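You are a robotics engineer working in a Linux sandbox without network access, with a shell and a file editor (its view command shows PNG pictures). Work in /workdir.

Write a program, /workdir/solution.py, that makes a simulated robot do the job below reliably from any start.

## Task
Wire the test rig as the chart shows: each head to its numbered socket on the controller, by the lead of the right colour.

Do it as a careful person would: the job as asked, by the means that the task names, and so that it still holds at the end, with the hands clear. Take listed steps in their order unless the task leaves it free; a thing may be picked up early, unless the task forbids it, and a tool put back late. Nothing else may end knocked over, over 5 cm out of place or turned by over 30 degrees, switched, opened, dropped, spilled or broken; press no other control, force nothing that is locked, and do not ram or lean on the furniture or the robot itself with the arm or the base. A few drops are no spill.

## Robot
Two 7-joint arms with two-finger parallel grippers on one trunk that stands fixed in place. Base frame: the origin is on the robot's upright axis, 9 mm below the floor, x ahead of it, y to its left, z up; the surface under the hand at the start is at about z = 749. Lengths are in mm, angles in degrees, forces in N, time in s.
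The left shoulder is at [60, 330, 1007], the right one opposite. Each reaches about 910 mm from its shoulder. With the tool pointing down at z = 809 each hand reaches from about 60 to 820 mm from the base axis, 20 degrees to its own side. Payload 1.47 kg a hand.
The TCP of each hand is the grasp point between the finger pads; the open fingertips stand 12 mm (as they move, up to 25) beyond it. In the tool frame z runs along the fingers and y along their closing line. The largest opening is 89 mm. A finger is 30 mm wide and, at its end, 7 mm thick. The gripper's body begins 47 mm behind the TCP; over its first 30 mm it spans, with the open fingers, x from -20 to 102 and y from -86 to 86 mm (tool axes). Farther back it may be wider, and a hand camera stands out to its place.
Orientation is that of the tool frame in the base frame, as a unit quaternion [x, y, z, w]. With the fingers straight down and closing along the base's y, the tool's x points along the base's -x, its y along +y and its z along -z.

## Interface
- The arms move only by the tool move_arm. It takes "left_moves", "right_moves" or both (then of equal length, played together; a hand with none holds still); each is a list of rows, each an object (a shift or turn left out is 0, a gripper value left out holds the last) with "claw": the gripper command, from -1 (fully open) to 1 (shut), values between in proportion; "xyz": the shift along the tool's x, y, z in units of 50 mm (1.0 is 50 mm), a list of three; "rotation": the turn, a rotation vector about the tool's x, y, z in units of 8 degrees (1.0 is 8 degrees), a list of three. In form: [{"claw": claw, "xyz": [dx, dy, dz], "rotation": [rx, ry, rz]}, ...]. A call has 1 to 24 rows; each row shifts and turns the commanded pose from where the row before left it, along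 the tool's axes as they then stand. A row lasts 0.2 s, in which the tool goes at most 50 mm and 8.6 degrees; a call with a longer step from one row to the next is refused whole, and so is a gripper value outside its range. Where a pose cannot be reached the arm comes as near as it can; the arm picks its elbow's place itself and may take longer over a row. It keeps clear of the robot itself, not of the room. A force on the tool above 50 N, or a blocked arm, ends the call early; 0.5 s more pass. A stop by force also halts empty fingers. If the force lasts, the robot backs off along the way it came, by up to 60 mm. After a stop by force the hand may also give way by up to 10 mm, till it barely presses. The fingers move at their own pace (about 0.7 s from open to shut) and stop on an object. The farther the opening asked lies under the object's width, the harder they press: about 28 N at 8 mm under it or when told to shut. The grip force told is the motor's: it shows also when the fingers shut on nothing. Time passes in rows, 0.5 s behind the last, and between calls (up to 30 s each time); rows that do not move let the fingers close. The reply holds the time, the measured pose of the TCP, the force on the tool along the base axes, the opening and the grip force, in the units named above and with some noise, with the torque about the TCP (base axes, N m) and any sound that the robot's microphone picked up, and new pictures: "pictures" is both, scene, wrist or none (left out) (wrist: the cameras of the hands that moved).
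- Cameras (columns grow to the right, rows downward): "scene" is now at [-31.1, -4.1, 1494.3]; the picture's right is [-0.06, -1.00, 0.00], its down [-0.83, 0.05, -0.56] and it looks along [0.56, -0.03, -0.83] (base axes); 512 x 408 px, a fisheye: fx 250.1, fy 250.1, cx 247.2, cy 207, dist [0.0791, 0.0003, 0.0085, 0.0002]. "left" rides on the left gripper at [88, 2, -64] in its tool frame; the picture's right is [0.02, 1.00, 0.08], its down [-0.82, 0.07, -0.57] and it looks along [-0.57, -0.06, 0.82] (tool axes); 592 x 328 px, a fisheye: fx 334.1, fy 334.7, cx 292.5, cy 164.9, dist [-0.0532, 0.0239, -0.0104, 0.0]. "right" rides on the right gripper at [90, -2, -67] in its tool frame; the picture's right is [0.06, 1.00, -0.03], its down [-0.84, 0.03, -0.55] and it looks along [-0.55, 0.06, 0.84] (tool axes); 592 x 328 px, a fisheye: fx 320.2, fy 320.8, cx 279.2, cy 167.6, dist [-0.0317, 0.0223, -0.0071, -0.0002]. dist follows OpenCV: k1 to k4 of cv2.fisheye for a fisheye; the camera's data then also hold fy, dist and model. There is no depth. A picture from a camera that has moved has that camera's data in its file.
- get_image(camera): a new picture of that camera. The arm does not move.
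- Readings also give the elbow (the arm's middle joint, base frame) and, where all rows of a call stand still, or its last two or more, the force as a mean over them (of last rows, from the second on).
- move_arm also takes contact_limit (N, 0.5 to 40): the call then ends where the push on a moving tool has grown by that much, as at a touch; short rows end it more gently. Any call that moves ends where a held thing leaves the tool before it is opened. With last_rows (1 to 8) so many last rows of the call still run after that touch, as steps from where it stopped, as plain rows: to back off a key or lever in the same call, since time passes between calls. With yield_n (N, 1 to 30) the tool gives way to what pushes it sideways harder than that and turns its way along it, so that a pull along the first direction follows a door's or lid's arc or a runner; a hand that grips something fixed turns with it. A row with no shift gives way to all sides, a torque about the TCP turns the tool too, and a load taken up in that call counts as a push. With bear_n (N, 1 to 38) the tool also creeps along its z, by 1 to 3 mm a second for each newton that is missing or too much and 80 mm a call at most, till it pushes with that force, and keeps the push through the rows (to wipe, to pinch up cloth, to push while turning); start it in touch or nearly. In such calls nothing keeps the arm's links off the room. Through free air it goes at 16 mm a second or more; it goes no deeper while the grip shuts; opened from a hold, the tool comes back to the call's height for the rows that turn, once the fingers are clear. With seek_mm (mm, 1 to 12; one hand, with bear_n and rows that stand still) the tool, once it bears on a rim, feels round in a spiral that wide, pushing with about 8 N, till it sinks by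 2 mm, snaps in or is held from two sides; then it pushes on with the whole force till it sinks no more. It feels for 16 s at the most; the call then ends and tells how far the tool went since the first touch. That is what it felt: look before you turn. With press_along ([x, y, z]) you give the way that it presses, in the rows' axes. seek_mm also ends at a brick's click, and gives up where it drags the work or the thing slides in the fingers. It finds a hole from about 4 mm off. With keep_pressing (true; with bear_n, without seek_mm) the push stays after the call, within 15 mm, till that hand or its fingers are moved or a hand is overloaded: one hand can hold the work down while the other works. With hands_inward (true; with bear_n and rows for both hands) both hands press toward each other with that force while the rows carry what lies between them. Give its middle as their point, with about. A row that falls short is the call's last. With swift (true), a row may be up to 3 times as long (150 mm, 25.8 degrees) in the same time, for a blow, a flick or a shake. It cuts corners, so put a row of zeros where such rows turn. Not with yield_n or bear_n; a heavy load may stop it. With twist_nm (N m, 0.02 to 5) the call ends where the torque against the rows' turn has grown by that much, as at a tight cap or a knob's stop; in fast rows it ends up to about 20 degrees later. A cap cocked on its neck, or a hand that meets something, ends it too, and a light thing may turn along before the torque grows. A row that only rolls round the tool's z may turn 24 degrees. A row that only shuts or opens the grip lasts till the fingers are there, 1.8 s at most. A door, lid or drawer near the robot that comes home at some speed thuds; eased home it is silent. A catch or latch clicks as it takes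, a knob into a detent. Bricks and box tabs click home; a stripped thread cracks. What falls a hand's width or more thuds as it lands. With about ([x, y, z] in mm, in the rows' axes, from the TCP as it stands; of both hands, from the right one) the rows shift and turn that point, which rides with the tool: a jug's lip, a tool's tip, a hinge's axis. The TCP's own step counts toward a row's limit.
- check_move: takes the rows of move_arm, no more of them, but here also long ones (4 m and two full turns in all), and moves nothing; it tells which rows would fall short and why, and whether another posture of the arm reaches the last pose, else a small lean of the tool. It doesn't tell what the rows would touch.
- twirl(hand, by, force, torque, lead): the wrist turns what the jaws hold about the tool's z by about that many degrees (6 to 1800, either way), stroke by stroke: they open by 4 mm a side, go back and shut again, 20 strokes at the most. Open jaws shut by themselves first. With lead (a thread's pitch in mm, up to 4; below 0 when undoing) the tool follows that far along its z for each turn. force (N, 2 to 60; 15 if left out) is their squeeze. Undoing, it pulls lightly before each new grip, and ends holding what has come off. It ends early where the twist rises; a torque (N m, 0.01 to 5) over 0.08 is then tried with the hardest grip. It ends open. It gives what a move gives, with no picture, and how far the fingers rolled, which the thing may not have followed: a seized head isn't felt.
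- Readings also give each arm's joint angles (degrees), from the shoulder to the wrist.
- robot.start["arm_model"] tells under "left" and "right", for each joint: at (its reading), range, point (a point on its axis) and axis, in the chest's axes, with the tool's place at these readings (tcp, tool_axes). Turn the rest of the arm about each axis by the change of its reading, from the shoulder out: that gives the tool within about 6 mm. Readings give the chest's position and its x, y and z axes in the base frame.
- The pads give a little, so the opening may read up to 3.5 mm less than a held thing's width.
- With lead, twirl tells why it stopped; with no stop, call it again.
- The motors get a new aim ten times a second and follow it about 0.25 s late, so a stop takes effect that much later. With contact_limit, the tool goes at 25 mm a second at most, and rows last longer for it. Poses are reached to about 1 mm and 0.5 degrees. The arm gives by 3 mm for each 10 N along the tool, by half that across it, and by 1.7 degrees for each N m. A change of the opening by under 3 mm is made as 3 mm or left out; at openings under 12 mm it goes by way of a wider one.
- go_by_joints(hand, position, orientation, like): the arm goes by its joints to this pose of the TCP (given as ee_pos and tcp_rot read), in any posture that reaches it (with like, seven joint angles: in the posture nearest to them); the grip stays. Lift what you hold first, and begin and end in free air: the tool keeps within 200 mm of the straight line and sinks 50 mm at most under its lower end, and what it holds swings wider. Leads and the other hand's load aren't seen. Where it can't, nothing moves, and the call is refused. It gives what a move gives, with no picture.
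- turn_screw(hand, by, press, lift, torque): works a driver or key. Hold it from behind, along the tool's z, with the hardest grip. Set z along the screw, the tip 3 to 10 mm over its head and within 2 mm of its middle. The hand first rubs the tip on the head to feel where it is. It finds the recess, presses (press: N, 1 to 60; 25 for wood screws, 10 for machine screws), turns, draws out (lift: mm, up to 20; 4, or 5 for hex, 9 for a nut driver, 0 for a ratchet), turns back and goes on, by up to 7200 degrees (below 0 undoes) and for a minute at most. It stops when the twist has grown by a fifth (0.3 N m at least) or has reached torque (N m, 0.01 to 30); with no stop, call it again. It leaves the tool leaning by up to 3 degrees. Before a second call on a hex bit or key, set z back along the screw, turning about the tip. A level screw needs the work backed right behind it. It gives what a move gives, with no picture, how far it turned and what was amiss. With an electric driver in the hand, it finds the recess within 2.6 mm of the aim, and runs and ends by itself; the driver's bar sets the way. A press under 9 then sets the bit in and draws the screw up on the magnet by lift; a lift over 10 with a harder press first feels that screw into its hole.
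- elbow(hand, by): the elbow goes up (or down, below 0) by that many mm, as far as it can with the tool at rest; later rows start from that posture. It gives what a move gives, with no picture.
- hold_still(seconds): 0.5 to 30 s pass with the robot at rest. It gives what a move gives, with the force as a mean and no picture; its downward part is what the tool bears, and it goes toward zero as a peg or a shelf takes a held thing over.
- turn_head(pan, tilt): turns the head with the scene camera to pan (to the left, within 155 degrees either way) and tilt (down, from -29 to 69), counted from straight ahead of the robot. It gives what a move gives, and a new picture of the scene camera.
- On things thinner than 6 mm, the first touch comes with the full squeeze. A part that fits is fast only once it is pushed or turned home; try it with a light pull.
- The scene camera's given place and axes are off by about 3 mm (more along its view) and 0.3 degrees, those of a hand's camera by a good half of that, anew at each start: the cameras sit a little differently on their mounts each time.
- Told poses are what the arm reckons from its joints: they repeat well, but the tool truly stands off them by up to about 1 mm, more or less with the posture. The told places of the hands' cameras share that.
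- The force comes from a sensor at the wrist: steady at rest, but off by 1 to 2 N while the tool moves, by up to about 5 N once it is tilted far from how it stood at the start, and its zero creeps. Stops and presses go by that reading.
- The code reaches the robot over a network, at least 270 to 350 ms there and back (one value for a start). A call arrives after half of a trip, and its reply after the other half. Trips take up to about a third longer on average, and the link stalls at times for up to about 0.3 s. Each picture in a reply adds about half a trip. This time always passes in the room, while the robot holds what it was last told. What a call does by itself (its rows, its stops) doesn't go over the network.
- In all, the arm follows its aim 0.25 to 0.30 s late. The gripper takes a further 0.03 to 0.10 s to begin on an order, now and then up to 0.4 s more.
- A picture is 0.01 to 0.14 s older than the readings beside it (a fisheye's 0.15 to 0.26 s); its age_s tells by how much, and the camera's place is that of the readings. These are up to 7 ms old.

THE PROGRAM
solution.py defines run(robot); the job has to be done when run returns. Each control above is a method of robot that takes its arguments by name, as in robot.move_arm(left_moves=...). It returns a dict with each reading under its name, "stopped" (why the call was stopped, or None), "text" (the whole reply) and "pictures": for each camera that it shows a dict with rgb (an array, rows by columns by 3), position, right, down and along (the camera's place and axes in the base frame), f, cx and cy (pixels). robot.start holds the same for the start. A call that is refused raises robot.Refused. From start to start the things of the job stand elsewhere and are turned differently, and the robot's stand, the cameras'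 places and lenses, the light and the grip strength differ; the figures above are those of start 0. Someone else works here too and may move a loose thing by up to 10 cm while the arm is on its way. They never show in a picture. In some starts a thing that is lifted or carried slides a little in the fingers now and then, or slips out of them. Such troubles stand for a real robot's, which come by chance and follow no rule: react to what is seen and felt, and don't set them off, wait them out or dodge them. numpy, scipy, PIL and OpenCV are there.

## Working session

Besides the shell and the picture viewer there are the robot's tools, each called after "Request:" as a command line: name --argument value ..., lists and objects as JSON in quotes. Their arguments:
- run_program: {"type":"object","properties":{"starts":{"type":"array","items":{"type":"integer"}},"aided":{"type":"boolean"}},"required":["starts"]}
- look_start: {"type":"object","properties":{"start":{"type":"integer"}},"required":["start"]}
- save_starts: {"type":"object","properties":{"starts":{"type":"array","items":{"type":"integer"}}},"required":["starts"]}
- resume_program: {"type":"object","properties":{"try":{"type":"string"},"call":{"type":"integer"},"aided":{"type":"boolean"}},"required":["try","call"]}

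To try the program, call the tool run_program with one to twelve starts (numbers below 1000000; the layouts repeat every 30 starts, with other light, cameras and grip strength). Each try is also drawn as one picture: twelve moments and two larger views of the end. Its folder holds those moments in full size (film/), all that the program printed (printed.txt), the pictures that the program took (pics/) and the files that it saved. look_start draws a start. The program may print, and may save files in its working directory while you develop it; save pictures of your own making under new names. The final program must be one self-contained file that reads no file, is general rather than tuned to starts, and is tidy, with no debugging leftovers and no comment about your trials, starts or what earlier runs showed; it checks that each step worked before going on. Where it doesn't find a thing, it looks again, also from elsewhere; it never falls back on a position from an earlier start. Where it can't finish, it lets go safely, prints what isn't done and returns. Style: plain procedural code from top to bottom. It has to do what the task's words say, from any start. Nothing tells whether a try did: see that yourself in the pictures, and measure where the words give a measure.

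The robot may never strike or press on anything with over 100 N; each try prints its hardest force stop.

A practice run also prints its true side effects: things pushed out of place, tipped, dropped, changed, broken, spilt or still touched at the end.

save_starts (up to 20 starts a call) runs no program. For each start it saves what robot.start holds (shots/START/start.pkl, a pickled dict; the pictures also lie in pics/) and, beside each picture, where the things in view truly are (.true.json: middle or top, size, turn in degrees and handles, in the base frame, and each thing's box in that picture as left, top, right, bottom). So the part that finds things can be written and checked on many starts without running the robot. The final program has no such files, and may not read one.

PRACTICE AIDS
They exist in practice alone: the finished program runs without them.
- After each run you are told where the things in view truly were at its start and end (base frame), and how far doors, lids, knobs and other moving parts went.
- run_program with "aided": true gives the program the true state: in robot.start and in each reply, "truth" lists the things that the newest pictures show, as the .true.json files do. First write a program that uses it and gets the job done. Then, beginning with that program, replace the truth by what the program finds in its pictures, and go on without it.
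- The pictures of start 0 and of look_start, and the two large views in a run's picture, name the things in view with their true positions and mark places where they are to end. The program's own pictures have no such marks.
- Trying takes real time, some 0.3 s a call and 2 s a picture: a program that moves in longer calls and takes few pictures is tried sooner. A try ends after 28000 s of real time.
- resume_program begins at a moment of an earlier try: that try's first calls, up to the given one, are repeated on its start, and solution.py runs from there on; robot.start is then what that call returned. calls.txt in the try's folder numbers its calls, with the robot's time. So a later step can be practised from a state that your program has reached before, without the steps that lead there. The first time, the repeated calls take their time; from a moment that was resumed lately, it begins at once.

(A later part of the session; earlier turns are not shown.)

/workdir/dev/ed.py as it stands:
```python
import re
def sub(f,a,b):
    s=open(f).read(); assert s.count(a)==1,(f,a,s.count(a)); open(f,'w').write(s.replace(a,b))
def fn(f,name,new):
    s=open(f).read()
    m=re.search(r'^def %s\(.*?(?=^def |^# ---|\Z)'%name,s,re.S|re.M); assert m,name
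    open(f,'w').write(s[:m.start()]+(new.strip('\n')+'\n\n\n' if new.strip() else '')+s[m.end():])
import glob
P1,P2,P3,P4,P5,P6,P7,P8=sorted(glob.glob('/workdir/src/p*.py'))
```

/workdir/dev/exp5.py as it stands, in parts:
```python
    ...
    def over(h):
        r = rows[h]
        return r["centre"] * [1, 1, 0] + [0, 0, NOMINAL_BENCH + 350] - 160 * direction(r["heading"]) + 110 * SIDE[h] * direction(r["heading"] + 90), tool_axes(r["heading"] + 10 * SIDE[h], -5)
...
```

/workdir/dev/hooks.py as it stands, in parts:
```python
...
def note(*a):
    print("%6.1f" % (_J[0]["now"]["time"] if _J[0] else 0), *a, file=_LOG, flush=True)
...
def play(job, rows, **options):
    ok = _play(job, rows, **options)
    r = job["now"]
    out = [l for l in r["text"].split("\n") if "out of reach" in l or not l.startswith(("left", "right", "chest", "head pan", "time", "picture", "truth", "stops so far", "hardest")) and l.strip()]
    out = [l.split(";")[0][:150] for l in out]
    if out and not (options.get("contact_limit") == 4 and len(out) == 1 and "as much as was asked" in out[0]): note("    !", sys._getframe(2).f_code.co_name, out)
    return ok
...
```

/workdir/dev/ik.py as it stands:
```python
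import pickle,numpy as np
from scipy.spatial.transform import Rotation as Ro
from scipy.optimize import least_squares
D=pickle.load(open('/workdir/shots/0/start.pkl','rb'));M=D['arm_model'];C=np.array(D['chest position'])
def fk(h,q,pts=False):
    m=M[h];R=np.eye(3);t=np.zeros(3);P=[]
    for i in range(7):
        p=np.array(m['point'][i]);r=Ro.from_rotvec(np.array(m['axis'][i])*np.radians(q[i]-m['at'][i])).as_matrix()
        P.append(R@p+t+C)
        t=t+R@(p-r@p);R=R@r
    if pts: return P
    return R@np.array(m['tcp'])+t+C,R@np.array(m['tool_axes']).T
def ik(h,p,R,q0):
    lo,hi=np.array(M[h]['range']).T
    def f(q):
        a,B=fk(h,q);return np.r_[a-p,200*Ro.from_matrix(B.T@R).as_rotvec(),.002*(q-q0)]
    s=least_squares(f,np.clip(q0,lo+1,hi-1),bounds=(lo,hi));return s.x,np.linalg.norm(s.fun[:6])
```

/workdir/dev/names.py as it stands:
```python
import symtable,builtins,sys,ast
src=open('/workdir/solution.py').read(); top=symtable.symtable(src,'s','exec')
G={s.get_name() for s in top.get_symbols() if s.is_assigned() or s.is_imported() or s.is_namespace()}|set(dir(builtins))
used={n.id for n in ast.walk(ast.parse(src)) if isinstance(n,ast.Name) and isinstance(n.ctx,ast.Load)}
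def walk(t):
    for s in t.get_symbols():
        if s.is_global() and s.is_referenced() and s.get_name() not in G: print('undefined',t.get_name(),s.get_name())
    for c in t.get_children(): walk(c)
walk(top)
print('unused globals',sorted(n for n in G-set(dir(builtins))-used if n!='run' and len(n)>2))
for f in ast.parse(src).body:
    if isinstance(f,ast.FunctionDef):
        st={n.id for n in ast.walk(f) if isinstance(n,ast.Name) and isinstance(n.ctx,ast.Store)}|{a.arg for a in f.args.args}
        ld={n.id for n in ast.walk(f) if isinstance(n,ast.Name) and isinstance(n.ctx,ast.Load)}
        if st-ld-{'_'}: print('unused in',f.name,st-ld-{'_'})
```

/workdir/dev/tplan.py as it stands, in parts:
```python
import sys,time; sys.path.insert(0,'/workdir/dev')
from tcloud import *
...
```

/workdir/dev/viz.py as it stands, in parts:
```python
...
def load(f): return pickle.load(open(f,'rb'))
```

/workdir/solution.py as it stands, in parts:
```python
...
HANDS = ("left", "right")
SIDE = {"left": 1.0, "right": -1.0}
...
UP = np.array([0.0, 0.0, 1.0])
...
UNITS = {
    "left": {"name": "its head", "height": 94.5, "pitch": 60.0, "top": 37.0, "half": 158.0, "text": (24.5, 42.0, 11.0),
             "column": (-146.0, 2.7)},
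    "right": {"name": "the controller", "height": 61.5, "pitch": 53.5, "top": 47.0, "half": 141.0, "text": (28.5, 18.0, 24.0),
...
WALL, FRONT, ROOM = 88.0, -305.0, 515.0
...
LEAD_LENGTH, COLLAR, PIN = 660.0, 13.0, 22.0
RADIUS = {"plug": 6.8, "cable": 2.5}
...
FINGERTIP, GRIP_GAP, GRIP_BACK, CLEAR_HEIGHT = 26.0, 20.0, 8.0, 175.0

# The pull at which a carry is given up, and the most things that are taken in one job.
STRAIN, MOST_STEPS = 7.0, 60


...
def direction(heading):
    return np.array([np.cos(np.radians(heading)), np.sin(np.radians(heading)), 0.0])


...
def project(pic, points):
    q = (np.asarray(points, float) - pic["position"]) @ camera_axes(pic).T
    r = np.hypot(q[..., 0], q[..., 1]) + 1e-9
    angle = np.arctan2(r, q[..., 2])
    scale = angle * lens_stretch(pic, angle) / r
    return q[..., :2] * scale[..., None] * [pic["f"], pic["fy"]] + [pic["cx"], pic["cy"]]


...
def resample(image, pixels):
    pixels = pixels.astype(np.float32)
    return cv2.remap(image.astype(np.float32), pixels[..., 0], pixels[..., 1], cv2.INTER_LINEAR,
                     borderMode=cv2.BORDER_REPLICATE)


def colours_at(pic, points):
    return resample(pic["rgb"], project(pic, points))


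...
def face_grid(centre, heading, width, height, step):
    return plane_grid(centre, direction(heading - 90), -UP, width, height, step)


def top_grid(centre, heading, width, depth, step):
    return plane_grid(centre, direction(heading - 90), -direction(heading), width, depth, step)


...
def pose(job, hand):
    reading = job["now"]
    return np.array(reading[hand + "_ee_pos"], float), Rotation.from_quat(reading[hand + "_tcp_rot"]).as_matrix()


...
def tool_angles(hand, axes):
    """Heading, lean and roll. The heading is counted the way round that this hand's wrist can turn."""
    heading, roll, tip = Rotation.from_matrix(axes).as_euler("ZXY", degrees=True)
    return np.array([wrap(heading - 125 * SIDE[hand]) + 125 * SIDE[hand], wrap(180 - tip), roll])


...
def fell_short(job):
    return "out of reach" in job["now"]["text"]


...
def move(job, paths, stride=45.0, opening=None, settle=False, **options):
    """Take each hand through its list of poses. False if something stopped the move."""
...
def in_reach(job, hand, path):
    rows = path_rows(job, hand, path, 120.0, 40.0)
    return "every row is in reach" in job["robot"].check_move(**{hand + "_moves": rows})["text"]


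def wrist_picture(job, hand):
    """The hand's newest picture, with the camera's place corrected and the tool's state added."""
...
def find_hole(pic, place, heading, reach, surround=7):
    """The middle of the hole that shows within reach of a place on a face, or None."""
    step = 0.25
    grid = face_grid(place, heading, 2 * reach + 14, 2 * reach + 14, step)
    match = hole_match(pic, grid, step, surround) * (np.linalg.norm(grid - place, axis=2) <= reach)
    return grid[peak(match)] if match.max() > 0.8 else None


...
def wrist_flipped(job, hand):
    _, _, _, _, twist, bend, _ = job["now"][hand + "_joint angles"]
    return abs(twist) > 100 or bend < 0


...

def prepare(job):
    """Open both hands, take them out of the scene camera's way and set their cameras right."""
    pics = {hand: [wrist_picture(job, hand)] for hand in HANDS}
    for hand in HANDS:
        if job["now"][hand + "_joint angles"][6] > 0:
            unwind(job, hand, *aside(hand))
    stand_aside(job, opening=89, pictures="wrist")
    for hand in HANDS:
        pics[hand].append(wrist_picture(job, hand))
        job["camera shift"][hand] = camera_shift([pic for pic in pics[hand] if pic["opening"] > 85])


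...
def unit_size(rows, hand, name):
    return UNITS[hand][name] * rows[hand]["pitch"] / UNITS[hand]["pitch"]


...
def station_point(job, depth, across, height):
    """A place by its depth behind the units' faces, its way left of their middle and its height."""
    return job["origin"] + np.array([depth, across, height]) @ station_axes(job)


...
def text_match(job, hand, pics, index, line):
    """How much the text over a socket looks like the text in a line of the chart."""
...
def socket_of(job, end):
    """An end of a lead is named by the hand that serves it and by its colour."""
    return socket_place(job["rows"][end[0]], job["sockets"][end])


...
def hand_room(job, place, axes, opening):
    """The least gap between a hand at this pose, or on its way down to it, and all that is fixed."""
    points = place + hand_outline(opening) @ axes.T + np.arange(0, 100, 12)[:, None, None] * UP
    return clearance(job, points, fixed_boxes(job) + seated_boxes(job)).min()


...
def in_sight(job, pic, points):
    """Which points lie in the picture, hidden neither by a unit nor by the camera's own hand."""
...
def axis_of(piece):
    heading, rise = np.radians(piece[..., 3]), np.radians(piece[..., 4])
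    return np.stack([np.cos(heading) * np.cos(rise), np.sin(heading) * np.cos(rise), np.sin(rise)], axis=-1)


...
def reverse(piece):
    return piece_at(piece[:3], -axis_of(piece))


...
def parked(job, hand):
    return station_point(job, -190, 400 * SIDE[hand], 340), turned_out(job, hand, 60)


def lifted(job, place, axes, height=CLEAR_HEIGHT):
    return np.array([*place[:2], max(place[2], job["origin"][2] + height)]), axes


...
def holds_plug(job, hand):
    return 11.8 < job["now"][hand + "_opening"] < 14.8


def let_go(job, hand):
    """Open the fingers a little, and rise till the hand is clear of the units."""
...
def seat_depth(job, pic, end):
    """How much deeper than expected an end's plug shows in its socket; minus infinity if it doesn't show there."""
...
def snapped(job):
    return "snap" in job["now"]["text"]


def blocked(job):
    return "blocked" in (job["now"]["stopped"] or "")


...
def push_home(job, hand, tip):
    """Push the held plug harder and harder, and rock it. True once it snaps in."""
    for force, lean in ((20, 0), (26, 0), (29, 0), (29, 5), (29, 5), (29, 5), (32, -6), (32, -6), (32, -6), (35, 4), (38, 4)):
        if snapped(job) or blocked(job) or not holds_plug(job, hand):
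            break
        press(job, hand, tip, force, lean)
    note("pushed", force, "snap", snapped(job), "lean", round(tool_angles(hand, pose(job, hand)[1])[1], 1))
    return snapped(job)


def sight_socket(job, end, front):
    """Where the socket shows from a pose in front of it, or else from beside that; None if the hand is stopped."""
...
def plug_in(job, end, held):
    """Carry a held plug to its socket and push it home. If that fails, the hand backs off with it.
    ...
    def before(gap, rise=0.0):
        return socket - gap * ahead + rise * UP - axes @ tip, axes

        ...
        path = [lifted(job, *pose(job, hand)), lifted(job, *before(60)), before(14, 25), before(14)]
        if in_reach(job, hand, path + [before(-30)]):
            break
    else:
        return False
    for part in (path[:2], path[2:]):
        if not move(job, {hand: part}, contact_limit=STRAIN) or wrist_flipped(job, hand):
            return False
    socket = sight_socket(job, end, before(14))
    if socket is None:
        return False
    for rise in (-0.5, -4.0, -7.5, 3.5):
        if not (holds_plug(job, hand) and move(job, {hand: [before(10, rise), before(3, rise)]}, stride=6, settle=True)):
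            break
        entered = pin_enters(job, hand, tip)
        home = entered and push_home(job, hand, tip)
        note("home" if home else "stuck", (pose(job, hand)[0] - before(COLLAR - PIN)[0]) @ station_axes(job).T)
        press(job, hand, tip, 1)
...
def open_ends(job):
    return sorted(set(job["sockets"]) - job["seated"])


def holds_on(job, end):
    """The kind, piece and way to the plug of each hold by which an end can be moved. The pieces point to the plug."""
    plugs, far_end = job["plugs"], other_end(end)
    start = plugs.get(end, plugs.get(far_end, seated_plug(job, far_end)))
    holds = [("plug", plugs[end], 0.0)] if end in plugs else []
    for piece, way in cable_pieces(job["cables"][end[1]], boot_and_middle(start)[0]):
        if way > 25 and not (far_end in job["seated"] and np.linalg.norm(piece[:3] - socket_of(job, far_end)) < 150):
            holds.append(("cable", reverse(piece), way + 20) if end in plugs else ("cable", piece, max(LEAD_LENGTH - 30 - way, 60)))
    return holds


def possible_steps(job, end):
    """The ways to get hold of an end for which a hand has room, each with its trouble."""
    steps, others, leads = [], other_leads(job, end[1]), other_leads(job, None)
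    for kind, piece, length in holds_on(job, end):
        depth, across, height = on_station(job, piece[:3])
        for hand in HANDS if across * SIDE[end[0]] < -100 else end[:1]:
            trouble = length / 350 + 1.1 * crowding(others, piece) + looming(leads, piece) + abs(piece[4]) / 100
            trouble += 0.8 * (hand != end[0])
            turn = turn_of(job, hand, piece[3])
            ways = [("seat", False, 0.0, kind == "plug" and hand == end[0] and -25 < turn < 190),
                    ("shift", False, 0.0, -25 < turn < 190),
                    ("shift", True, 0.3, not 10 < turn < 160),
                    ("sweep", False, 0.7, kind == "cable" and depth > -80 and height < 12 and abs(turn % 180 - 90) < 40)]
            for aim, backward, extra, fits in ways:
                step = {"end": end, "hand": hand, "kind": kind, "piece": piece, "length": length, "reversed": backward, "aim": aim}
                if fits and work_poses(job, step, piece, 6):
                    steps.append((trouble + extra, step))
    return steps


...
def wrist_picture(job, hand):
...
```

```bash
cd /workdir && python3 - <<'EOF'
import sys,re,glob; sys.path.insert(0,'dev')
from ik import *
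np.set_printoptions(precision=1,suppress=True,linewidth=200)
for l in open('runs/026_start45/log.txt'):
    b=re.findall(r'\[(.*?)\]',l)
    if len(b)==4:
        p,R=fk('left',np.array(b[2].split(),float));h,r,t=Ro.from_matrix(R).as_euler('ZXY',degrees=True);print(l.split()[1],np.array([h,(180-t+180)%360-180,r]),end='; ')
print()
L=[(int(a),float(b)) for f in glob.glob('runs/02[15]_*/log.txt') for a,b in re.findall(r'pushed (\d+) snap True.*lean (\S+)',open(f).read())]
L=np.array(L)
for k in np.unique(L[:,0]): print(k,(L[:,0]==k).sum(),np.percentile(L[L[:,0]==k,1],[0,10,50,90,100]))
EOF
grep -h -E '!' runs/025_*/log.txt | grep -v snap | sed -E 's/^ *[0-9.]+ +//; s/row [0-9]+/row/g; s/(left|right) hand/hand/g; s/wound.*/wound/; s/at [0-9]+ N.*//' | cut -c1-130 | sort | uniq -c | sort -rn; grep -c stuck runs/025_*/log.txt | sed 's/runs.025_start//; s/.log.txt//' | tr '\n' ' '
```

```text
start [4.5 1.4 0.1]; 6 [4.4 0.8 0.1]; 14 [4.4 0.8 0.3]; 20 [ 4.2  2.9 -0.1]; 26 [4.2 6.3 0. ]; 29 [ 4.2 12.  -0.6]; 1 [ 4.3 20.2  0.1]; up [ 4.4 20.  -0. ]; -15 [ 4.3 20.   0. ]; -15 [ 4.4 19.9  0. ]; -15 [ 4.4 20.  -0.1]; -15 [ 4.4 19.9  0.1]; 
14.0 33 [0.1 0.1 0.7 1.3 1.6]
20.0 113 [-0.1  0.4  1.   2.4  3.5]
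26.0 76 [0.5 0.6 1.1 3.5 4.9]
29.0 13 [1.8 2.3 3.2 4.4 4.5]
32.0 5 [ 1.3  4.5 17.8 19.4 19.8]
      8 ! shift_lead ['stopped in row (hand): the force on the tool changed by as much as was asked']
      5 ! wound
      5 ! unwound
      4 ! push_home ['stopped in row (hand): the force on the tool passed its limit 
      4 ! lay_down ['stopped in row (hand): the force on the tool changed by as much as was asked']
      3 ! touch_down ['stopped in row (hand): the force on the tool changed by as much as was asked']
      2 ! do_step ['stopped in row (hand): the held thing left the tool']
      1 ! plug_in ["hand out of reach, approached as far as the arm can: row (row: the arm can't take that pose from this posture", 'stopp
      1 ! let_go ['stopped in row (hand): the force on the tool changed by as much as was asked']
25:0 29:1 30:0 31:1 35:0 36:0 38:3 45:0 50:0 56:0 57:0 58:0 
```

```bash
cd /workdir && cat > tmp/e.py <<'EOF'
import sys; sys.path.insert(0,'/workdir/dev')
from ed import *
fn(P7,'blocked','')
sub(P7,'''if snapped(job) or blocked(job) or not holds_plug(job, hand):''','''if snapped(job) or job["now"]["stopped"] or fell_short(job) or not holds_plug(job, hand):''')
sub(P3,'''def prepare(job):''','''def ease_shoulder(job, hand):
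    """Lower the elbow of an upright upper arm, whose joints would swing far for small moves of the hand."""
    if abs(job["now"][hand + "_joint angles"][1]) < 20:
        note("  ! elbow from", job["now"][hand + "_joint angles"])
        with suppress(job["robot"].Refused):
            job["now"] = job["robot"].elbow(hand=hand, by=-35)


def prepare(job):''')
sub(P7,'''    socket = sight_socket(job, end, before(14))
''','''    ease_shoulder(job, hand)
    socket = sight_socket(job, end, before(14))
''')
sub(P7,'''round(tool_angles(hand, pose(job, hand)[1])[1], 1))
    return snapped(job)''','''round(tool_angles(hand, pose(job, hand)[1])[1], 1), np.array(job["now"][hand + "_joint angles"]).round())
    return snapped(job)''')
EOF
python3 tmp/e.py
cat > dev/exp12.py <<'EOF'

def run(robot):
    d = pickle.load(open("/workdir/runs/025_start45/w055_left_sight_socket.pkl", "rb"))
    job = dict(d["job"], robot=robot, now=robot.start); _J[0] = job
    global press
    _press = press
    def press(job, hand, tip, force, lean=0.0):
        t = _press(job, hand, tip, force, lean); r = job["now"]
        note(force, round(t, 1), np.array(r["left_ft_force"]), tool_angles(hand, pose(job, hand)[1]), np.array(r["left_joint angles"]).round())
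        return t
    note("RESULT", plug_in(job, ("left", "yellow"), np.array([-7.6, 0, 23.9])))
    let_go(job, "left")
EOF
cat src/p*.py dev/hooks.py dev/exp12.py > solution.py; grep ' 397.6 s' runs/025_start45/calls.txt
```

```text
153 397.6 s move_arm
```

Request:
resume_program --try "025_start45" --call 153

```text
start 45: the program ran to its end; ended at 458 s after 20 calls; force stops 2, the hardest at 58 N; side effects: none; picture: runs/027_start45/film.png
truly, at the start (base frame, mm): blue lead middle [377.0, 78.0, 743.0]; blue plug middle [409.0, 393.0, 745.0], turned 177.0 degrees; blue plug middle [383.0, -209.0, 745.0], turned 18.0 degrees; red lead middle [300.0, 190.0, 741.0]; red plug middle [279.0, 489.0, 745.0], turned -26.0 degrees; red plug middle [298.0, -100.0, 745.0], turned -153.0 degrees; green lead middle [459.0, 127.0, 741.0]; green plug middle [458.0, 407.0, 745.0], turned -140.0 degrees; green plug middle [552.0, -149.0, 745.0], turned 14.0 degrees; yellow lead middle [393.0, 162.0, 743.0]; yellow plug middle [348.0, 459.0, 745.0], turned -129.0 degrees; yellow plug middle [472.0, -149.0, 745.0], turned -170.0 degrees; white lead middle [405.0, 211.0, 742.0]; white plug middle [399.0, 540.0, 745.0], turned 1.0 degrees; white plug middle [408.0, -117.0, 745.0], turned 179.0 degrees
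truly, at the end (base frame, mm): blue lead middle [317.0, 274.0, 747.0]; blue plug middle [281.0, 587.0, 747.0], turned -25.0 degrees; blue plug middle [370.0, -34.0, 745.0], turned -8.0 degrees; red lead middle [300.0, 190.0, 741.0]; red plug middle [279.0, 489.0, 745.0], turned -26.0 degrees; red plug middle [299.0, -99.0, 745.0], turned -152.0 degrees; green lead middle [316.0, 292.0, 744.0]; green plug middle [405.0, 577.0, 745.0], turned -77.0 degrees; green plug middle [314.0, -19.0, 745.0], turned 4.0 degrees; yellow lead middle [406.0, 165.0, 743.0]; yellow plug middle [478.0, 407.0, 745.0], turned -93.0 degrees; yellow plug middle [462.0, -151.0, 745.0], turned -165.0 degrees; white lead middle [341.0, 194.0, 743.0]; white plug middle [289.0, 416.0, 745.0], turned -51.0 degrees; white plug middle [403.0, -90.0, 745.0], turned 176.0 degrees
```

```bash
cd /workdir && cut -c1-170 runs/027_start45/log.txt; cat src/p*.py dev/hooks.py > solution.py; python3 dev/names.py
```

```text
 414.5   ! elbow from [28.2, -1.6, -29.0, 139.0, -1.3, 40.8, -175.7]
 418.4   pic 1 sight_socket
 418.4 front hole [ 0.  -0.2  1. ] 0.0 [87.8, -25.9, -87.3, 137.2, -35.8, 48.4, -150.7]
 423.4 6 4.9 [-6.1  0.3 -0.6] [ 4.2  1.  -0. ] [  95.  -26.  -94.  133.  -35.   49. -151.]
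 426.2 14 3.9 [-13.9   0.3   0.1] [4.2 0.9 0.3] [  98.  -26.  -96.  132.  -36.   50. -150.]
 429.1 20 0.2 [-18.9  -0.2  -2. ] [4.  2.8 0.1] [  95.  -26.  -95.  134.  -37.   47. -150.]
 432.0 26 -0.2 [-27.5  -2.1  -3.2] [3.6 6.1 0. ] [  92.  -25.  -92.  137.  -39.   42. -149.]
 435.0 29 0.6 [-29.4  -2.2  -3.6] [ 3.9 11.4  0.5] [  86.  -23.  -89.  142.  -43.   35. -146.]
 437.9 29 -0.8 [-27.7  -1.7  -3.9] [ 3.9 16.4  0.4] [  81.  -20.  -86.  145.  -48.   27. -142.]
 440.9 29 -0.3 [-29.3  -1.7  -2.5] [ 3.7 21.6  0.2] [  76.  -16.  -84.  149.  -54.   18. -137.]
 444.2     ! press ['stopped in row 10 (left hand): the force on the tool passed its limit at 58 N (the readings are from after the stop)']
 444.2 29 1.0 [-9.8  0.   8.9] [ 4.1 27.   0.4] [  71.   -9.  -82.  151.  -61.    6. -129.]
 444.2 pushed 32 snap False lean 27.0 [  71.   -9.  -82.  151.  -61.    6. -129.]
 444.2 stuck [ -2.3   0.4 -11.5]
 446.2     ! press ['stopped in row 6 (left hand): the force on the tool passed its limit at 52 N (the readings are from after the stop)']
 446.2 1 0.1 [-11.4   0.8   8.9] [ 4.3 26.8  0.6] [  71.   -9.  -81.  151.  -60.    7. -129.]
 452.4 RESULT False
 453.9     ! let_go ['heard: thud']
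unused globals []
```

```bash
cd /workdir && cat > tmp/e.py <<'EOF'
import sys; sys.path.insert(0,'/workdir/dev')
from ed import *
fn(P7,'press','''
def press(job, hand, tip, force, lean=0.0):
    """Push a pin at its unit, giving way to the sides. Gives how far the hand went.

    The hand leans about the pin's tip meanwhile, but never so far that the wrist comes straight.
    """
    place, axes = pose(job, hand)
    ahead = direction(job["rows"][hand]["heading"])
    lean = min(lean, max((job["now"][hand + "_joint angles"][5] - 32) / 2, -6))
    play(job, {hand: [{"xyz": (ahead @ axes / 1000).tolist(), "rotation": [0, -lean / 80, 0]}] * 10},
         bear_n=force, yield_n=1.5, press_along=(ahead @ axes).tolist(), about=tip.tolist())
    return (pose(job, hand)[0] - place) @ ahead
''')
EOF
python3 tmp/e.py; cat src/p*.py dev/hooks.py dev/exp12.py > solution.py
```

```text
(no output)
```

Request:
resume_program --try "025_start45" --call 153

```text
start 45: the program ran to its end; ended at 454 s after 18 calls; force stops 0; side effects: none; picture: runs/028_start45/film.png
truly, at the start (base frame, mm): blue lead middle [377.0, 78.0, 743.0]; blue plug middle [409.0, 393.0, 745.0], turned 177.0 degrees; blue plug middle [383.0, -209.0, 745.0], turned 18.0 degrees; red lead middle [300.0, 190.0, 741.0]; red plug middle [279.0, 489.0, 745.0], turned -26.0 degrees; red plug middle [298.0, -100.0, 745.0], turned -153.0 degrees; green lead middle [459.0, 127.0, 741.0]; green plug middle [458.0, 407.0, 745.0], turned -140.0 degrees; green plug middle [552.0, -149.0, 745.0], turned 14.0 degrees; yellow lead middle [393.0, 162.0, 743.0]; yellow plug middle [348.0, 459.0, 745.0], turned -129.0 degrees; yellow plug middle [472.0, -149.0, 745.0], turned -170.0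 degrees; white lead middle [405.0, 211.0, 742.0]; white plug middle [399.0, 540.0, 745.0], turned 1.0 degrees; white plug middle [408.0, -117.0, 745.0], turned 179.0 degrees
truly, at the end (base frame, mm): blue lead middle [317.0, 274.0, 747.0]; blue plug middle [281.0, 587.0, 747.0], turned -25.0 degrees; blue plug middle [370.0, -34.0, 745.0], turned -8.0 degrees; red lead middle [300.0, 190.0, 741.0]; red plug middle [279.0, 489.0, 745.0], turned -26.0 degrees; red plug middle [299.0, -99.0, 745.0], turned -152.0 degrees; green lead middle [316.0, 292.0, 744.0]; green plug middle [405.0, 577.0, 745.0], turned -77.0 degrees; green plug middle [314.0, -19.0, 745.0], turned 4.0 degrees; yellow lead middle [416.0, 157.0, 756.0]; yellow plug middle [505.0, 339.0, 830.0], turned 68.0 degrees; yellow plug middle [467.0, -149.0, 745.0], turned -165.0 degrees; white lead middle [341.0, 194.0, 744.0]; white plug middle [289.0, 416.0, 745.0], turned -51.0 degrees; white plug middle [402.0, -90.0, 745.0], turned 176.0 degrees
```

```bash
cd /workdir && cut -c1-170 runs/028_start45/log.txt; cat src/p*.py dev/hooks.py > solution.py; python3 dev/names.py
```

```text
 414.5   ! elbow from [28.1, -1.6, -29.0, 139.2, -1.3, 40.7, -175.7]
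 418.4   pic 1 sight_socket
 418.4 front hole [ 0.  -0.2  1.2] 0.0 [87.9, -25.7, -87.4, 137.2, -35.6, 48.2, -150.8]
 423.3 6 5.6 [-5.7 -1.1 -0.6] [ 4.   0.9 -0. ] [  95.  -26.  -94.  133.  -35.   50. -151.]
 426.2 14 4.2 [-13.5   0.2   0.1] [4.1 0.7 0.2] [  98.  -26.  -96.  132.  -36.   50. -151.]
 429.1 20 0.3 [-18.6  -1.2  -1.6] [ 4.   2.3 -0.3] [  96.  -26.  -95.  134.  -36.   48. -151.]
 432.0 26 -0.1 [-24.8  -1.7  -2.8] [4.  5.7 0.1] [  92.  -25.  -92.  137.  -38.   43. -149.]
 434.9 29 0.4 [-28.9  -2.1  -4.3] [ 4.3 10.5  0.1] [  87.  -23.  -89.  141.  -42.   36. -146.]
 437.8 29 -0.3 [-28.4  -1.7  -2.5] [ 4.2 12.9  0.2] [  85.  -22.  -88.  143.  -44.   32. -145.]
 440.7 29 -0.5 [-30.7  -1.8  -3.1] [ 3.9 17.5  0.6] [  80.  -19.  -85.  146.  -49.   25. -141.]
 443.8     ! press ['heard: snap']
 443.8 29 3.3 [-25.7  -1.6  -0.9] [ 3.8 14.5  0.2] [  84.  -21.  -88.  143.  -45.   30. -144.]
 443.8 pushed 32 snap True lean 14.5 [  84.  -21.  -88.  143.  -45.   30. -144.]
 443.8 home [ 0.5  0.5 -7.5]
 446.7 1 -0.3 [-6.2  0.3  3.3] [ 4.1 15.8  0.1] [  82.  -21.  -87.  144.  -46.   28. -143.]
 446.7 RESULT True
unused globals []
```

```bash
cd /workdir && cat > dev/final.py <<'EOF'
import glob,re
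s=''.join(open(f).read() for f in sorted(glob.glob('/workdir/src/p*.py')))
s=''.join(l for l in s.splitlines(True) if not re.match(r'\s*(if .*: )?note\(',l))
assert 'note(' not in s
s=re.sub(r'\n{4,}','\n\n\n',s).rstrip('\n')+'\n'
compile(s,'solution.py','exec')
open('/workdir/solution.py','w').write(s)
EOF
python3 dev/final.py; wc solution.py; awk 'length>120 {print NR": "$0}' solution.py; python3 -m pyflakes solution.py 2>&1 | head -3
```

```text
 1326  8366 64192 solution.py
40:     "right": {"name": "the controller", "height": 61.5, "pitch": 53.5, "top": 47.0, "half": 141.0, "text": (28.5, 18.0, 24.0),
367:     if wrist_flipped(job, hand) or max(abs(shoulder), abs(upper_arm)) > 120 or elbow < 35 or roll > 0 or fell_short(job):
425:                 job["origin"] = np.mean([rows[hand]["centre"] - unit_size(rows, hand, "height") * UP for hand in HANDS], axis=0)
490:         strip = colours_at(job["scene"], face_grid(line + 25 * direction(job["heading"] - 90), job["heading"], 380, 24, 2.0))
495:         matches = np.array([[text_match(job, hand, unit_pics[hand], index, line) for index in range(5)] for line in lines])
559:     return top_grid(station_point(job, (WALL + FRONT) / 2, 0, height), job["heading"], 2 * ROOM + 80, WALL - FRONT, step)
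569:         seen &= (crossing[..., 2] > 27) | (np.abs(crossing[..., 1]) > pic["opening"] / 2 + 11 + (27 - crossing[..., 2]) * 0.8)
698:             support = sum(max([m for m, other in found if np.linalg.norm((plug - other)[:3]) < 18], default=0) for found in finds)
725:                 support += in_sight(job, other, rays) * (2 * resample(other["maps"][colour], project(other, rays)) - 0.9)
768:     points += [top_grid(plug[:3], plug[3], 8, 48, 4.0).reshape(-1, 3) for end, plug in job["plugs"].items() if end[1] != colour]
818:             poses.append((piece[:3] - GRIP_BACK * axis_of(piece) - (FINGERTIP - RADIUS[step["kind"]]) * axes[:, 2], axes))
872:         view = next((view for view in views if hand_room(job, *view, GRIP_GAP) > 2 and in_reach(job, hand, [view])), None)
934:         if move(job, {hand: [lifted(job, *pose(job, hand)), parked(job, hand)]}, contact_limit=STRAIN) or fell_short(job):
939:         move(job, {hand: [(np.append(low[0][:2], pose(job, hand)[0][2]), pose(job, hand)[1]), low]}, contact_limit=2 * STRAIN)
950:     if not move(job, {hand: [lifted(job, place, axes, CLEAR_HEIGHT + 20), (place + 100 * UP, axes)]}, opening=0, settle=True):
1049:     touch, down = np.append(over[:2], min(low + 0.9 * step["length"], over[2])), np.append((over - 0.7 * trail)[:2], low)
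1076:                 move(job, {hand: [((pose(job, hand)[0] + path[0][0]) / 2, pose(job, hand)[1])] + path}, contact_limit=STRAIN)
1117:     for force, lean in ((20, 0), (26, 0), (29, 0), (29, 5), (29, 5), (29, 5), (32, -6), (32, -6), (32, -6), (35, 4), (38, 4)):
1129:         if not move(job, {hand: [(front[0] + offset * UP, front[1]), (front[0] + offset, front[1])]}, stride=12, pictures="wrist"):
1166:         if not (holds_plug(job, hand) and move(job, {hand: [before(10, rise), before(3, rise)]}, stride=6, settle=True)):
1193:             holds.append(("cable", reverse(piece), way + 20) if end in plugs else ("cable", piece, max(LEAD_LENGTH - 30 - way, 60)))
1209:                     ("sweep", False, 0.7, kind == "cable" and depth > -80 and height < 12 and abs(turn % 180 - 90) < 40)]
1211:                 step = {"end": end, "hand": hand, "kind": kind, "piece": piece, "length": length, "reversed": backward, "aim": aim}
1235:                 wait = -1.0 if end not in plugs else 0.0 if end in awkward else (0.8 if step["kind"] == "cable" else 0.4) if pressing else 2.7 if end in due and ready and step["kind"] == "cable" else 5.0
1236:             tries = [np.linalg.norm(step["piece"][:3] - place) < 30 for place in job["tried"][end, step["kind"], step["aim"]]]
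1274:         job["seated"] |= {end for end in open_ends(job) if seat_depth(job, pics[end[0]], end) > job["home depth"][end] - 3}
python3.13: No module named pyflakes
```

```bash
cd /workdir && cp -r src src_v7 && cat > tmp/e.py <<'EOF'
import sys; sys.path.insert(0,'/workdir/dev')
from ed import *
sub(P1,'''"half": 158.0, "text": (24.5, 42.0, 11.0),
             "column": (-146.0, 2.7)},''','''"half": 158.0,
             "text": (24.5, 42.0, 11.0), "column": (-146.0, 2.7)},''')
sub(P1,'''"half": 141.0, "text": (28.5, 18.0, 24.0),
              "column": (171.0, 1.5)},''','''"half": 141.0,
              "text": (28.5, 18.0, 24.0), "column": (171.0, 1.5)},''')
sub(P1,'''# The pull at which a carry is given up, and the most things that are taken in one job.
STRAIN, MOST_STEPS = 7.0, 60
''','''# The pushes that drive a plug home, each with the lean by which the hand rocks it.
PUSHES = ((20, 0), (26, 0), (29, 0), (29, 5), (29, 5), (29, 5), (32, -6), (32, -6), (32, -6), (35, 4), (38, 4))

# The pull at which a carry is given up, and the most steps in one job.
STRAIN, MOST_STEPS = 7.0, 60
''')
sub(P3,'''    if wrist_flipped(job, hand) or max(abs(shoulder), abs(upper_arm)) > 120 or elbow < 35 or roll > 0 or fell_short(job):''',
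'''    twisted = wrist_flipped(job, hand) or max(abs(shoulder), abs(upper_arm)) > 120 or roll > 0
    if twisted or elbow < 35 or fell_short(job):''')
sub(P3,'''                job["origin"] = np.mean([rows[hand]["centre"] - unit_size(rows, hand, "height") * UP for hand in HANDS], axis=0)''',
'''                job["origin"] = sum(rows[hand]["centre"] - unit_size(rows, hand, "height") * UP for hand in HANDS) / 2''')
sub(P4,'''        strip = colours_at(job["scene"], face_grid(line + 25 * direction(job["heading"] - 90), job["heading"], 380, 24, 2.0))''',
'''        middle = line + 25 * direction(job["heading"] - 90)
        strip = colours_at(job["scene"], face_grid(middle, job["heading"], 380, 24, 2.0))''')
sub(P4,'''        matches = np.array([[text_match(job, hand, unit_pics[hand], index, line) for index in range(5)] for line in lines])''',
'''        matches = np.array([[text_match(job, hand, unit_pics[hand], index, line) for index in range(5)]
                            for line in lines])''')
sub(P5,'''    return top_grid(station_point(job, (WALL + FRONT) / 2, 0, height), job["heading"], 2 * ROOM + 80, WALL - FRONT, step)''',
'''    middle = station_point(job, (WALL + FRONT) / 2, 0, height)
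    return top_grid(middle, job["heading"], 2 * ROOM + 80, WALL - FRONT, step)''')
sub(P5,'''        seen &= (crossing[..., 2] > 27) | (np.abs(crossing[..., 1]) > pic["opening"] / 2 + 11 + (27 - crossing[..., 2]) * 0.8)''',
'''        behind_tips = FINGERTIP + 1 - crossing[..., 2]
        seen &= (behind_tips < 0) | (np.abs(crossing[..., 1]) > pic["opening"] / 2 + 11 + 0.8 * behind_tips)''')
sub(P6,'''            support = sum(max([m for m, other in found if np.linalg.norm((plug - other)[:3]) < 18], default=0) for found in finds)''',
'''            support = sum(max([m for m, other in found if np.linalg.norm((plug - other)[:3]) < 18], default=0)
                          for found in finds)''')
sub(P6,'''                support += in_sight(job, other, rays) * (2 * resample(other["maps"][colour], project(other, rays)) - 0.9)''',
'''                likeness = resample(other["maps"][colour], project(other, rays))
                support += in_sight(job, other, rays) * (2 * likeness - 0.9)''')
sub(P6,'''    points += [top_grid(plug[:3], plug[3], 8, 48, 4.0).reshape(-1, 3) for end, plug in job["plugs"].items() if end[1] != colour]''',
'''    points += [top_grid(plug[:3], plug[3], 8, 48, 4.0).reshape(-1, 3)
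               for end, plug in job["plugs"].items() if end[1] != colour]''')
sub(P7,'''            poses.append((piece[:3] - GRIP_BACK * axis_of(piece) - (FINGERTIP - RADIUS[step["kind"]]) * axes[:, 2], axes))''',
'''            place = piece[:3] - GRIP_BACK * axis_of(piece) - (FINGERTIP - RADIUS[step["kind"]]) * axes[:, 2]
            poses.append((place, axes))''')
sub(P7,'''        view = next((view for view in views if hand_room(job, *view, GRIP_GAP) > 2 and in_reach(job, hand, [view])), None)''',
'''        roomy = [view for view in views if hand_room(job, *view, GRIP_GAP) > 2]
        view = next((view for view in roomy if in_reach(job, hand, [view])), None)''')
sub(P7,'''        if move(job, {hand: [lifted(job, *pose(job, hand)), parked(job, hand)]}, contact_limit=STRAIN) or fell_short(job):''',
'''        way_out = [lifted(job, *pose(job, hand)), parked(job, hand)]
        if move(job, {hand: way_out}, contact_limit=STRAIN) or fell_short(job):''')
sub(P7,'''        move(job, {hand: [(np.append(low[0][:2], pose(job, hand)[0][2]), pose(job, hand)[1]), low]}, contact_limit=2 * STRAIN)''',
'''        place, axes = pose(job, hand)
        move(job, {hand: [(np.append(low[0][:2], place[2]), axes), low]}, contact_limit=2 * STRAIN)''')
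sub(P7,'''    if not move(job, {hand: [lifted(job, place, axes, CLEAR_HEIGHT + 20), (place + 100 * UP, axes)]}, opening=0, settle=True):''',
'''    approach = [lifted(job, place, axes, CLEAR_HEIGHT + 20), (place + 100 * UP, axes)]
    if not move(job, {hand: approach}, opening=0, settle=True):''')
sub(P7,'''    touch, down = np.append(over[:2], min(low + 0.9 * step["length"], over[2])), np.append((over - 0.7 * trail)[:2], low)''',
'''    touch = np.append(over[:2], min(low + 0.9 * step["length"], over[2]))
    down = np.append((over - 0.7 * trail)[:2], low)''')
sub(P7,'''                move(job, {hand: [((pose(job, hand)[0] + path[0][0]) / 2, pose(job, hand)[1])] + path}, contact_limit=STRAIN)''',
'''                halfway = (pose(job, hand)[0] + path[0][0]) / 2, pose(job, hand)[1]
                move(job, {hand: [halfway] + path}, contact_limit=STRAIN)''')
sub(P7,'''in ((20, 0), (26, 0), (29, 0), (29, 5), (29, 5), (29, 5), (32, -6), (32, -6), (32, -6), (35, 4), (38, 4)):''','in PUSHES:')
fn(P7,'sight_socket','''
def sight_socket(job, end, place, axes):
    """Where the socket shows from a pose in front of it, or else from beside that; None if the hand is stopped."""
    hand, socket = end[0], socket_of(job, end)
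    heading = job["rows"][hand]["heading"]
    for offset in (np.zeros(3), 30 * UP - 50 * SIDE[hand] * direction(heading + 90)):
        above = place + offset * UP, axes
        if not move(job, {hand: [above, (place + offset, axes)]}, stride=12, pictures="wrist"):
            return None
        hole = find_hole(wrist_picture(job, hand), socket, heading, 6, surround=5)
        note("front", "hole", None if hole is None else hole - socket, offset[2], job["now"][hand + "_joint angles"])
        if offset.any() and not move(job, {hand: [above, (place, axes)]}, stride=12):
            return None
        if hole is not None:
            return hole
    return socket
''')
sub(P7,"sight_socket(job, end, before(14))","sight_socket(job, end, *before(14))")
sub(P7,'''        if not (holds_plug(job, hand) and move(job, {hand: [before(10, rise), before(3, rise)]}, stride=6, settle=True)):''',
'''        approach = [before(10, rise), before(3, rise)]
        if not (holds_plug(job, hand) and move(job, {hand: approach}, stride=6, settle=True)):''')
sub(P8,'''        if way > 25 and not (far_end in job["seated"] and np.linalg.norm(piece[:3] - socket_of(job, far_end)) < 150):
            holds.append(("cable", reverse(piece), way + 20) if end in plugs else ("cable", piece, max(LEAD_LENGTH - 30 - way, 60)))''',
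'''        if way <= 25 or far_end in job["seated"] and np.linalg.norm(piece[:3] - socket_of(job, far_end)) < 150:
            continue
        if end in plugs:
            holds.append(("cable", reverse(piece), way + 20))
        else:
            holds.append(("cable", piece, max(LEAD_LENGTH - 30 - way, 60)))''')
sub(P8,'''            ways = [("seat"''','''            hugging = kind == "cable" and depth > -80 and height < 12 and abs(turn % 180 - 90) < 40
            ways = [("seat"''')
sub(P8,'''0.7, kind == "cable" and depth > -80 and height < 12 and abs(turn % 180 - 90) < 40)]''','''0.7, hugging)]''')
sub(P8,'''"length": length, "reversed": backward, "aim": aim}''','''"length": length,
                        "reversed": backward, "aim": aim}''')
sub(P8,'''            else:
                wait = -1.0 if end not in plugs else 0.0 if end in awkward else (0.8 if step["kind"] == "cable" else 0.4) if pressing else 2.7 if end in due and ready and step["kind"] == "cable" else 5.0
            tries = [np.linalg.norm(step["piece"][:3] - place) < 30 for place in job["tried"][end, step["kind"], step["aim"]]]
            ranked.append((trouble + wait + 0.3 * len(tries) + sum(tries), step))''',
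'''            elif end in awkward:
                wait = 0.0 if end in plugs else -1.0
            elif step["kind"] == "plug":
                wait = 0.4 if pressing else 5.0
            else:
                wait = 0.8 if pressing else 2.7 if end in due and ready else 5.0
            tried = job["tried"][end, step["kind"], step["aim"]]
            repeats = sum(np.linalg.norm(step["piece"][:3] - place) < 30 for place in tried)
            ranked.append((trouble + wait + 0.3 * len(tried) + repeats, step))''')
sub(P8,'''        job["seated"] |= {end for end in open_ends(job) if seat_depth(job, pics[end[0]], end) > job["home depth"][end] - 3}''',
'''        job["seated"] |= {end for end in open_ends(job)
                          if seat_depth(job, pics[end[0]], end) > job["home depth"][end] - 3}''')
EOF
python3 dev/tplan.py 021_start48:0,3,8 025_start38:5,12 2>&1 | cut -c1-200 | sed -E 's/ [0-9.]+s / /' > tmp/before.txt
python3 tmp/e.py && python3 dev/tplan.py 021_start48:0,3,8 025_start38:5,12 2>&1 | cut -c1-200 | sed -E 's/ [0-9.]+s / /' > tmp/after.txt; diff tmp/before.txt tmp/after.txt && echo same; wc -l tmp/after.txt; python3 dev/final.py; python3 dev/names.py; awk 'length>120 {print NR": "$0}' solution.py; grep -n -i -E 'truth|pickle|open\(|debug|trial|layout' solution.py; sed -n '/^def do_step/,$p' solution.py
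```

```text
same
5 tmp/after.txt
unused globals []
347:        trials = shift + np.stack(np.meshgrid(*[np.linspace(-reach, reach, count)] * 3), axis=-1).reshape(-1, 3)
348:        shift = trials[np.argmax(contrast(trials, gap))]
def do_step(job, step):
    """Carry a step out. A plug that doesn't go home is laid down to be taken anew. False if in doubt."""
    end, hand, sure = step["end"], step["hand"], True
    if not move(job, {other_hand(hand): [parked(job, other_hand(hand))]}):
        return False
    held = sweep(job, step) if step["aim"] == "sweep" else take(job, step)
    if held is None:
        let_go(job, hand)
    elif step["aim"] == "seat" and holds_plug(job, hand) and held[2] < FINGERTIP - 2 and plug_in(job, end, held):
        let_go(job, hand)
        job["seated"].add(end)
        depth = seat_depth(job, lead_picture(job, hand), end)
        sure = np.isfinite(depth)
        job["home depth"][end] = min(depth, 0) if sure else -3.0
    else:
        if holds_something(job, hand):
            shift_lead(job, step)
        let_go(job, hand)
    return sure


def check_sockets(job):
    """Look over both rows, and count as seated just the plugs that show as deep as when they snapped in."""
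    job["seated"] = set()
    for index in (1, 3, 0, 4, 2):
        go_to_views(job, {hand: (socket_place(row, index) - 30 * direction(row["heading"]) + 140 * UP,
                                 turned_out(job, hand, 10, 10)) for hand, row in job["rows"].items()}, pictures="wrist")
        pics = {hand: lead_picture(job, hand) for hand in HANDS}
        job["seated"] |= {end for end in open_ends(job)
                          if seat_depth(job, pics[end[0]], end) > job["home depth"][end] - 3}
        if not open_ends(job):
            break


def wire(job):
    """Seat one end after the other, with a new look at the bench each time."""
    idle = 0
    while open_ends(job) and job["surveys"] < MOST_STEPS and idle < 4:
        if not survey_leads(job):
            step, hands = None, HANDS
        elif 1 in job["unseen"].values():
            continue
        else:
            step = next_step(job)
            hands = [step["hand"]] if step else []
        idle = 0 if step else idle + 1
        sure = step is not None and do_step(job, step)
        if not all([withdraw(job, hand) for hand in hands]):
            print("A hand is caught and can't be drawn away.")
            return
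        if not sure or not open_ends(job):
            check_sockets(job)
    move(job, {hand: [parked(job, hand)] for hand in HANDS})


def give_up(job):
    """Set down what a hand holds, and take both hands aside."""
    for hand in HANDS:
        with suppress(job["robot"].Refused):
            if holds_something(job, hand) and job["now"][hand + "_finger_force"] > 5:
                lay_down(job, hand)
                let_go(job, hand)
            withdraw(job, hand)


def run(robot):
    job = {"robot": robot, "now": robot.start, "camera shift": {hand: np.zeros(3) for hand in HANDS},
           "bench colour": {}, "seated": set(), "surveys": 0, "tried": defaultdict(list), "unseen": defaultdict(int),
           "home depth": defaultdict(float)}
    prepare(job)
    unit_pics = survey_units(job)
    job["sockets"] = unit_pics and find_wiring(job, unit_pics)
    if job["sockets"] is None:
        print("Nothing is wired:", "the chart can't be read." if unit_pics else "the sockets can't be found.")
        return
    try:
        wire(job)
    except robot.Refused as refusal:
        print("The robot refused a call:", refusal)
        give_up(job)
    for hand, colour in open_ends(job):
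        print(f"Not done: the {colour} lead is not plugged into {UNITS[hand]['name']}.")
```

```bash
cd /workdir && sed -i 's/\btrials\b/guesses/g' src/p3_station.py && python3 dev/final.py && python3 dev/names.py; awk 'length>120' solution.py | wc -l; cp solution.py tmp/final_a.py; rm -rf src_v7; cp -r src src_v7; md5sum solution.py
```

```text
unused globals []
0
f1ce8b3cd04f007dd2f4aed0cdbb33cf  solution.py
```

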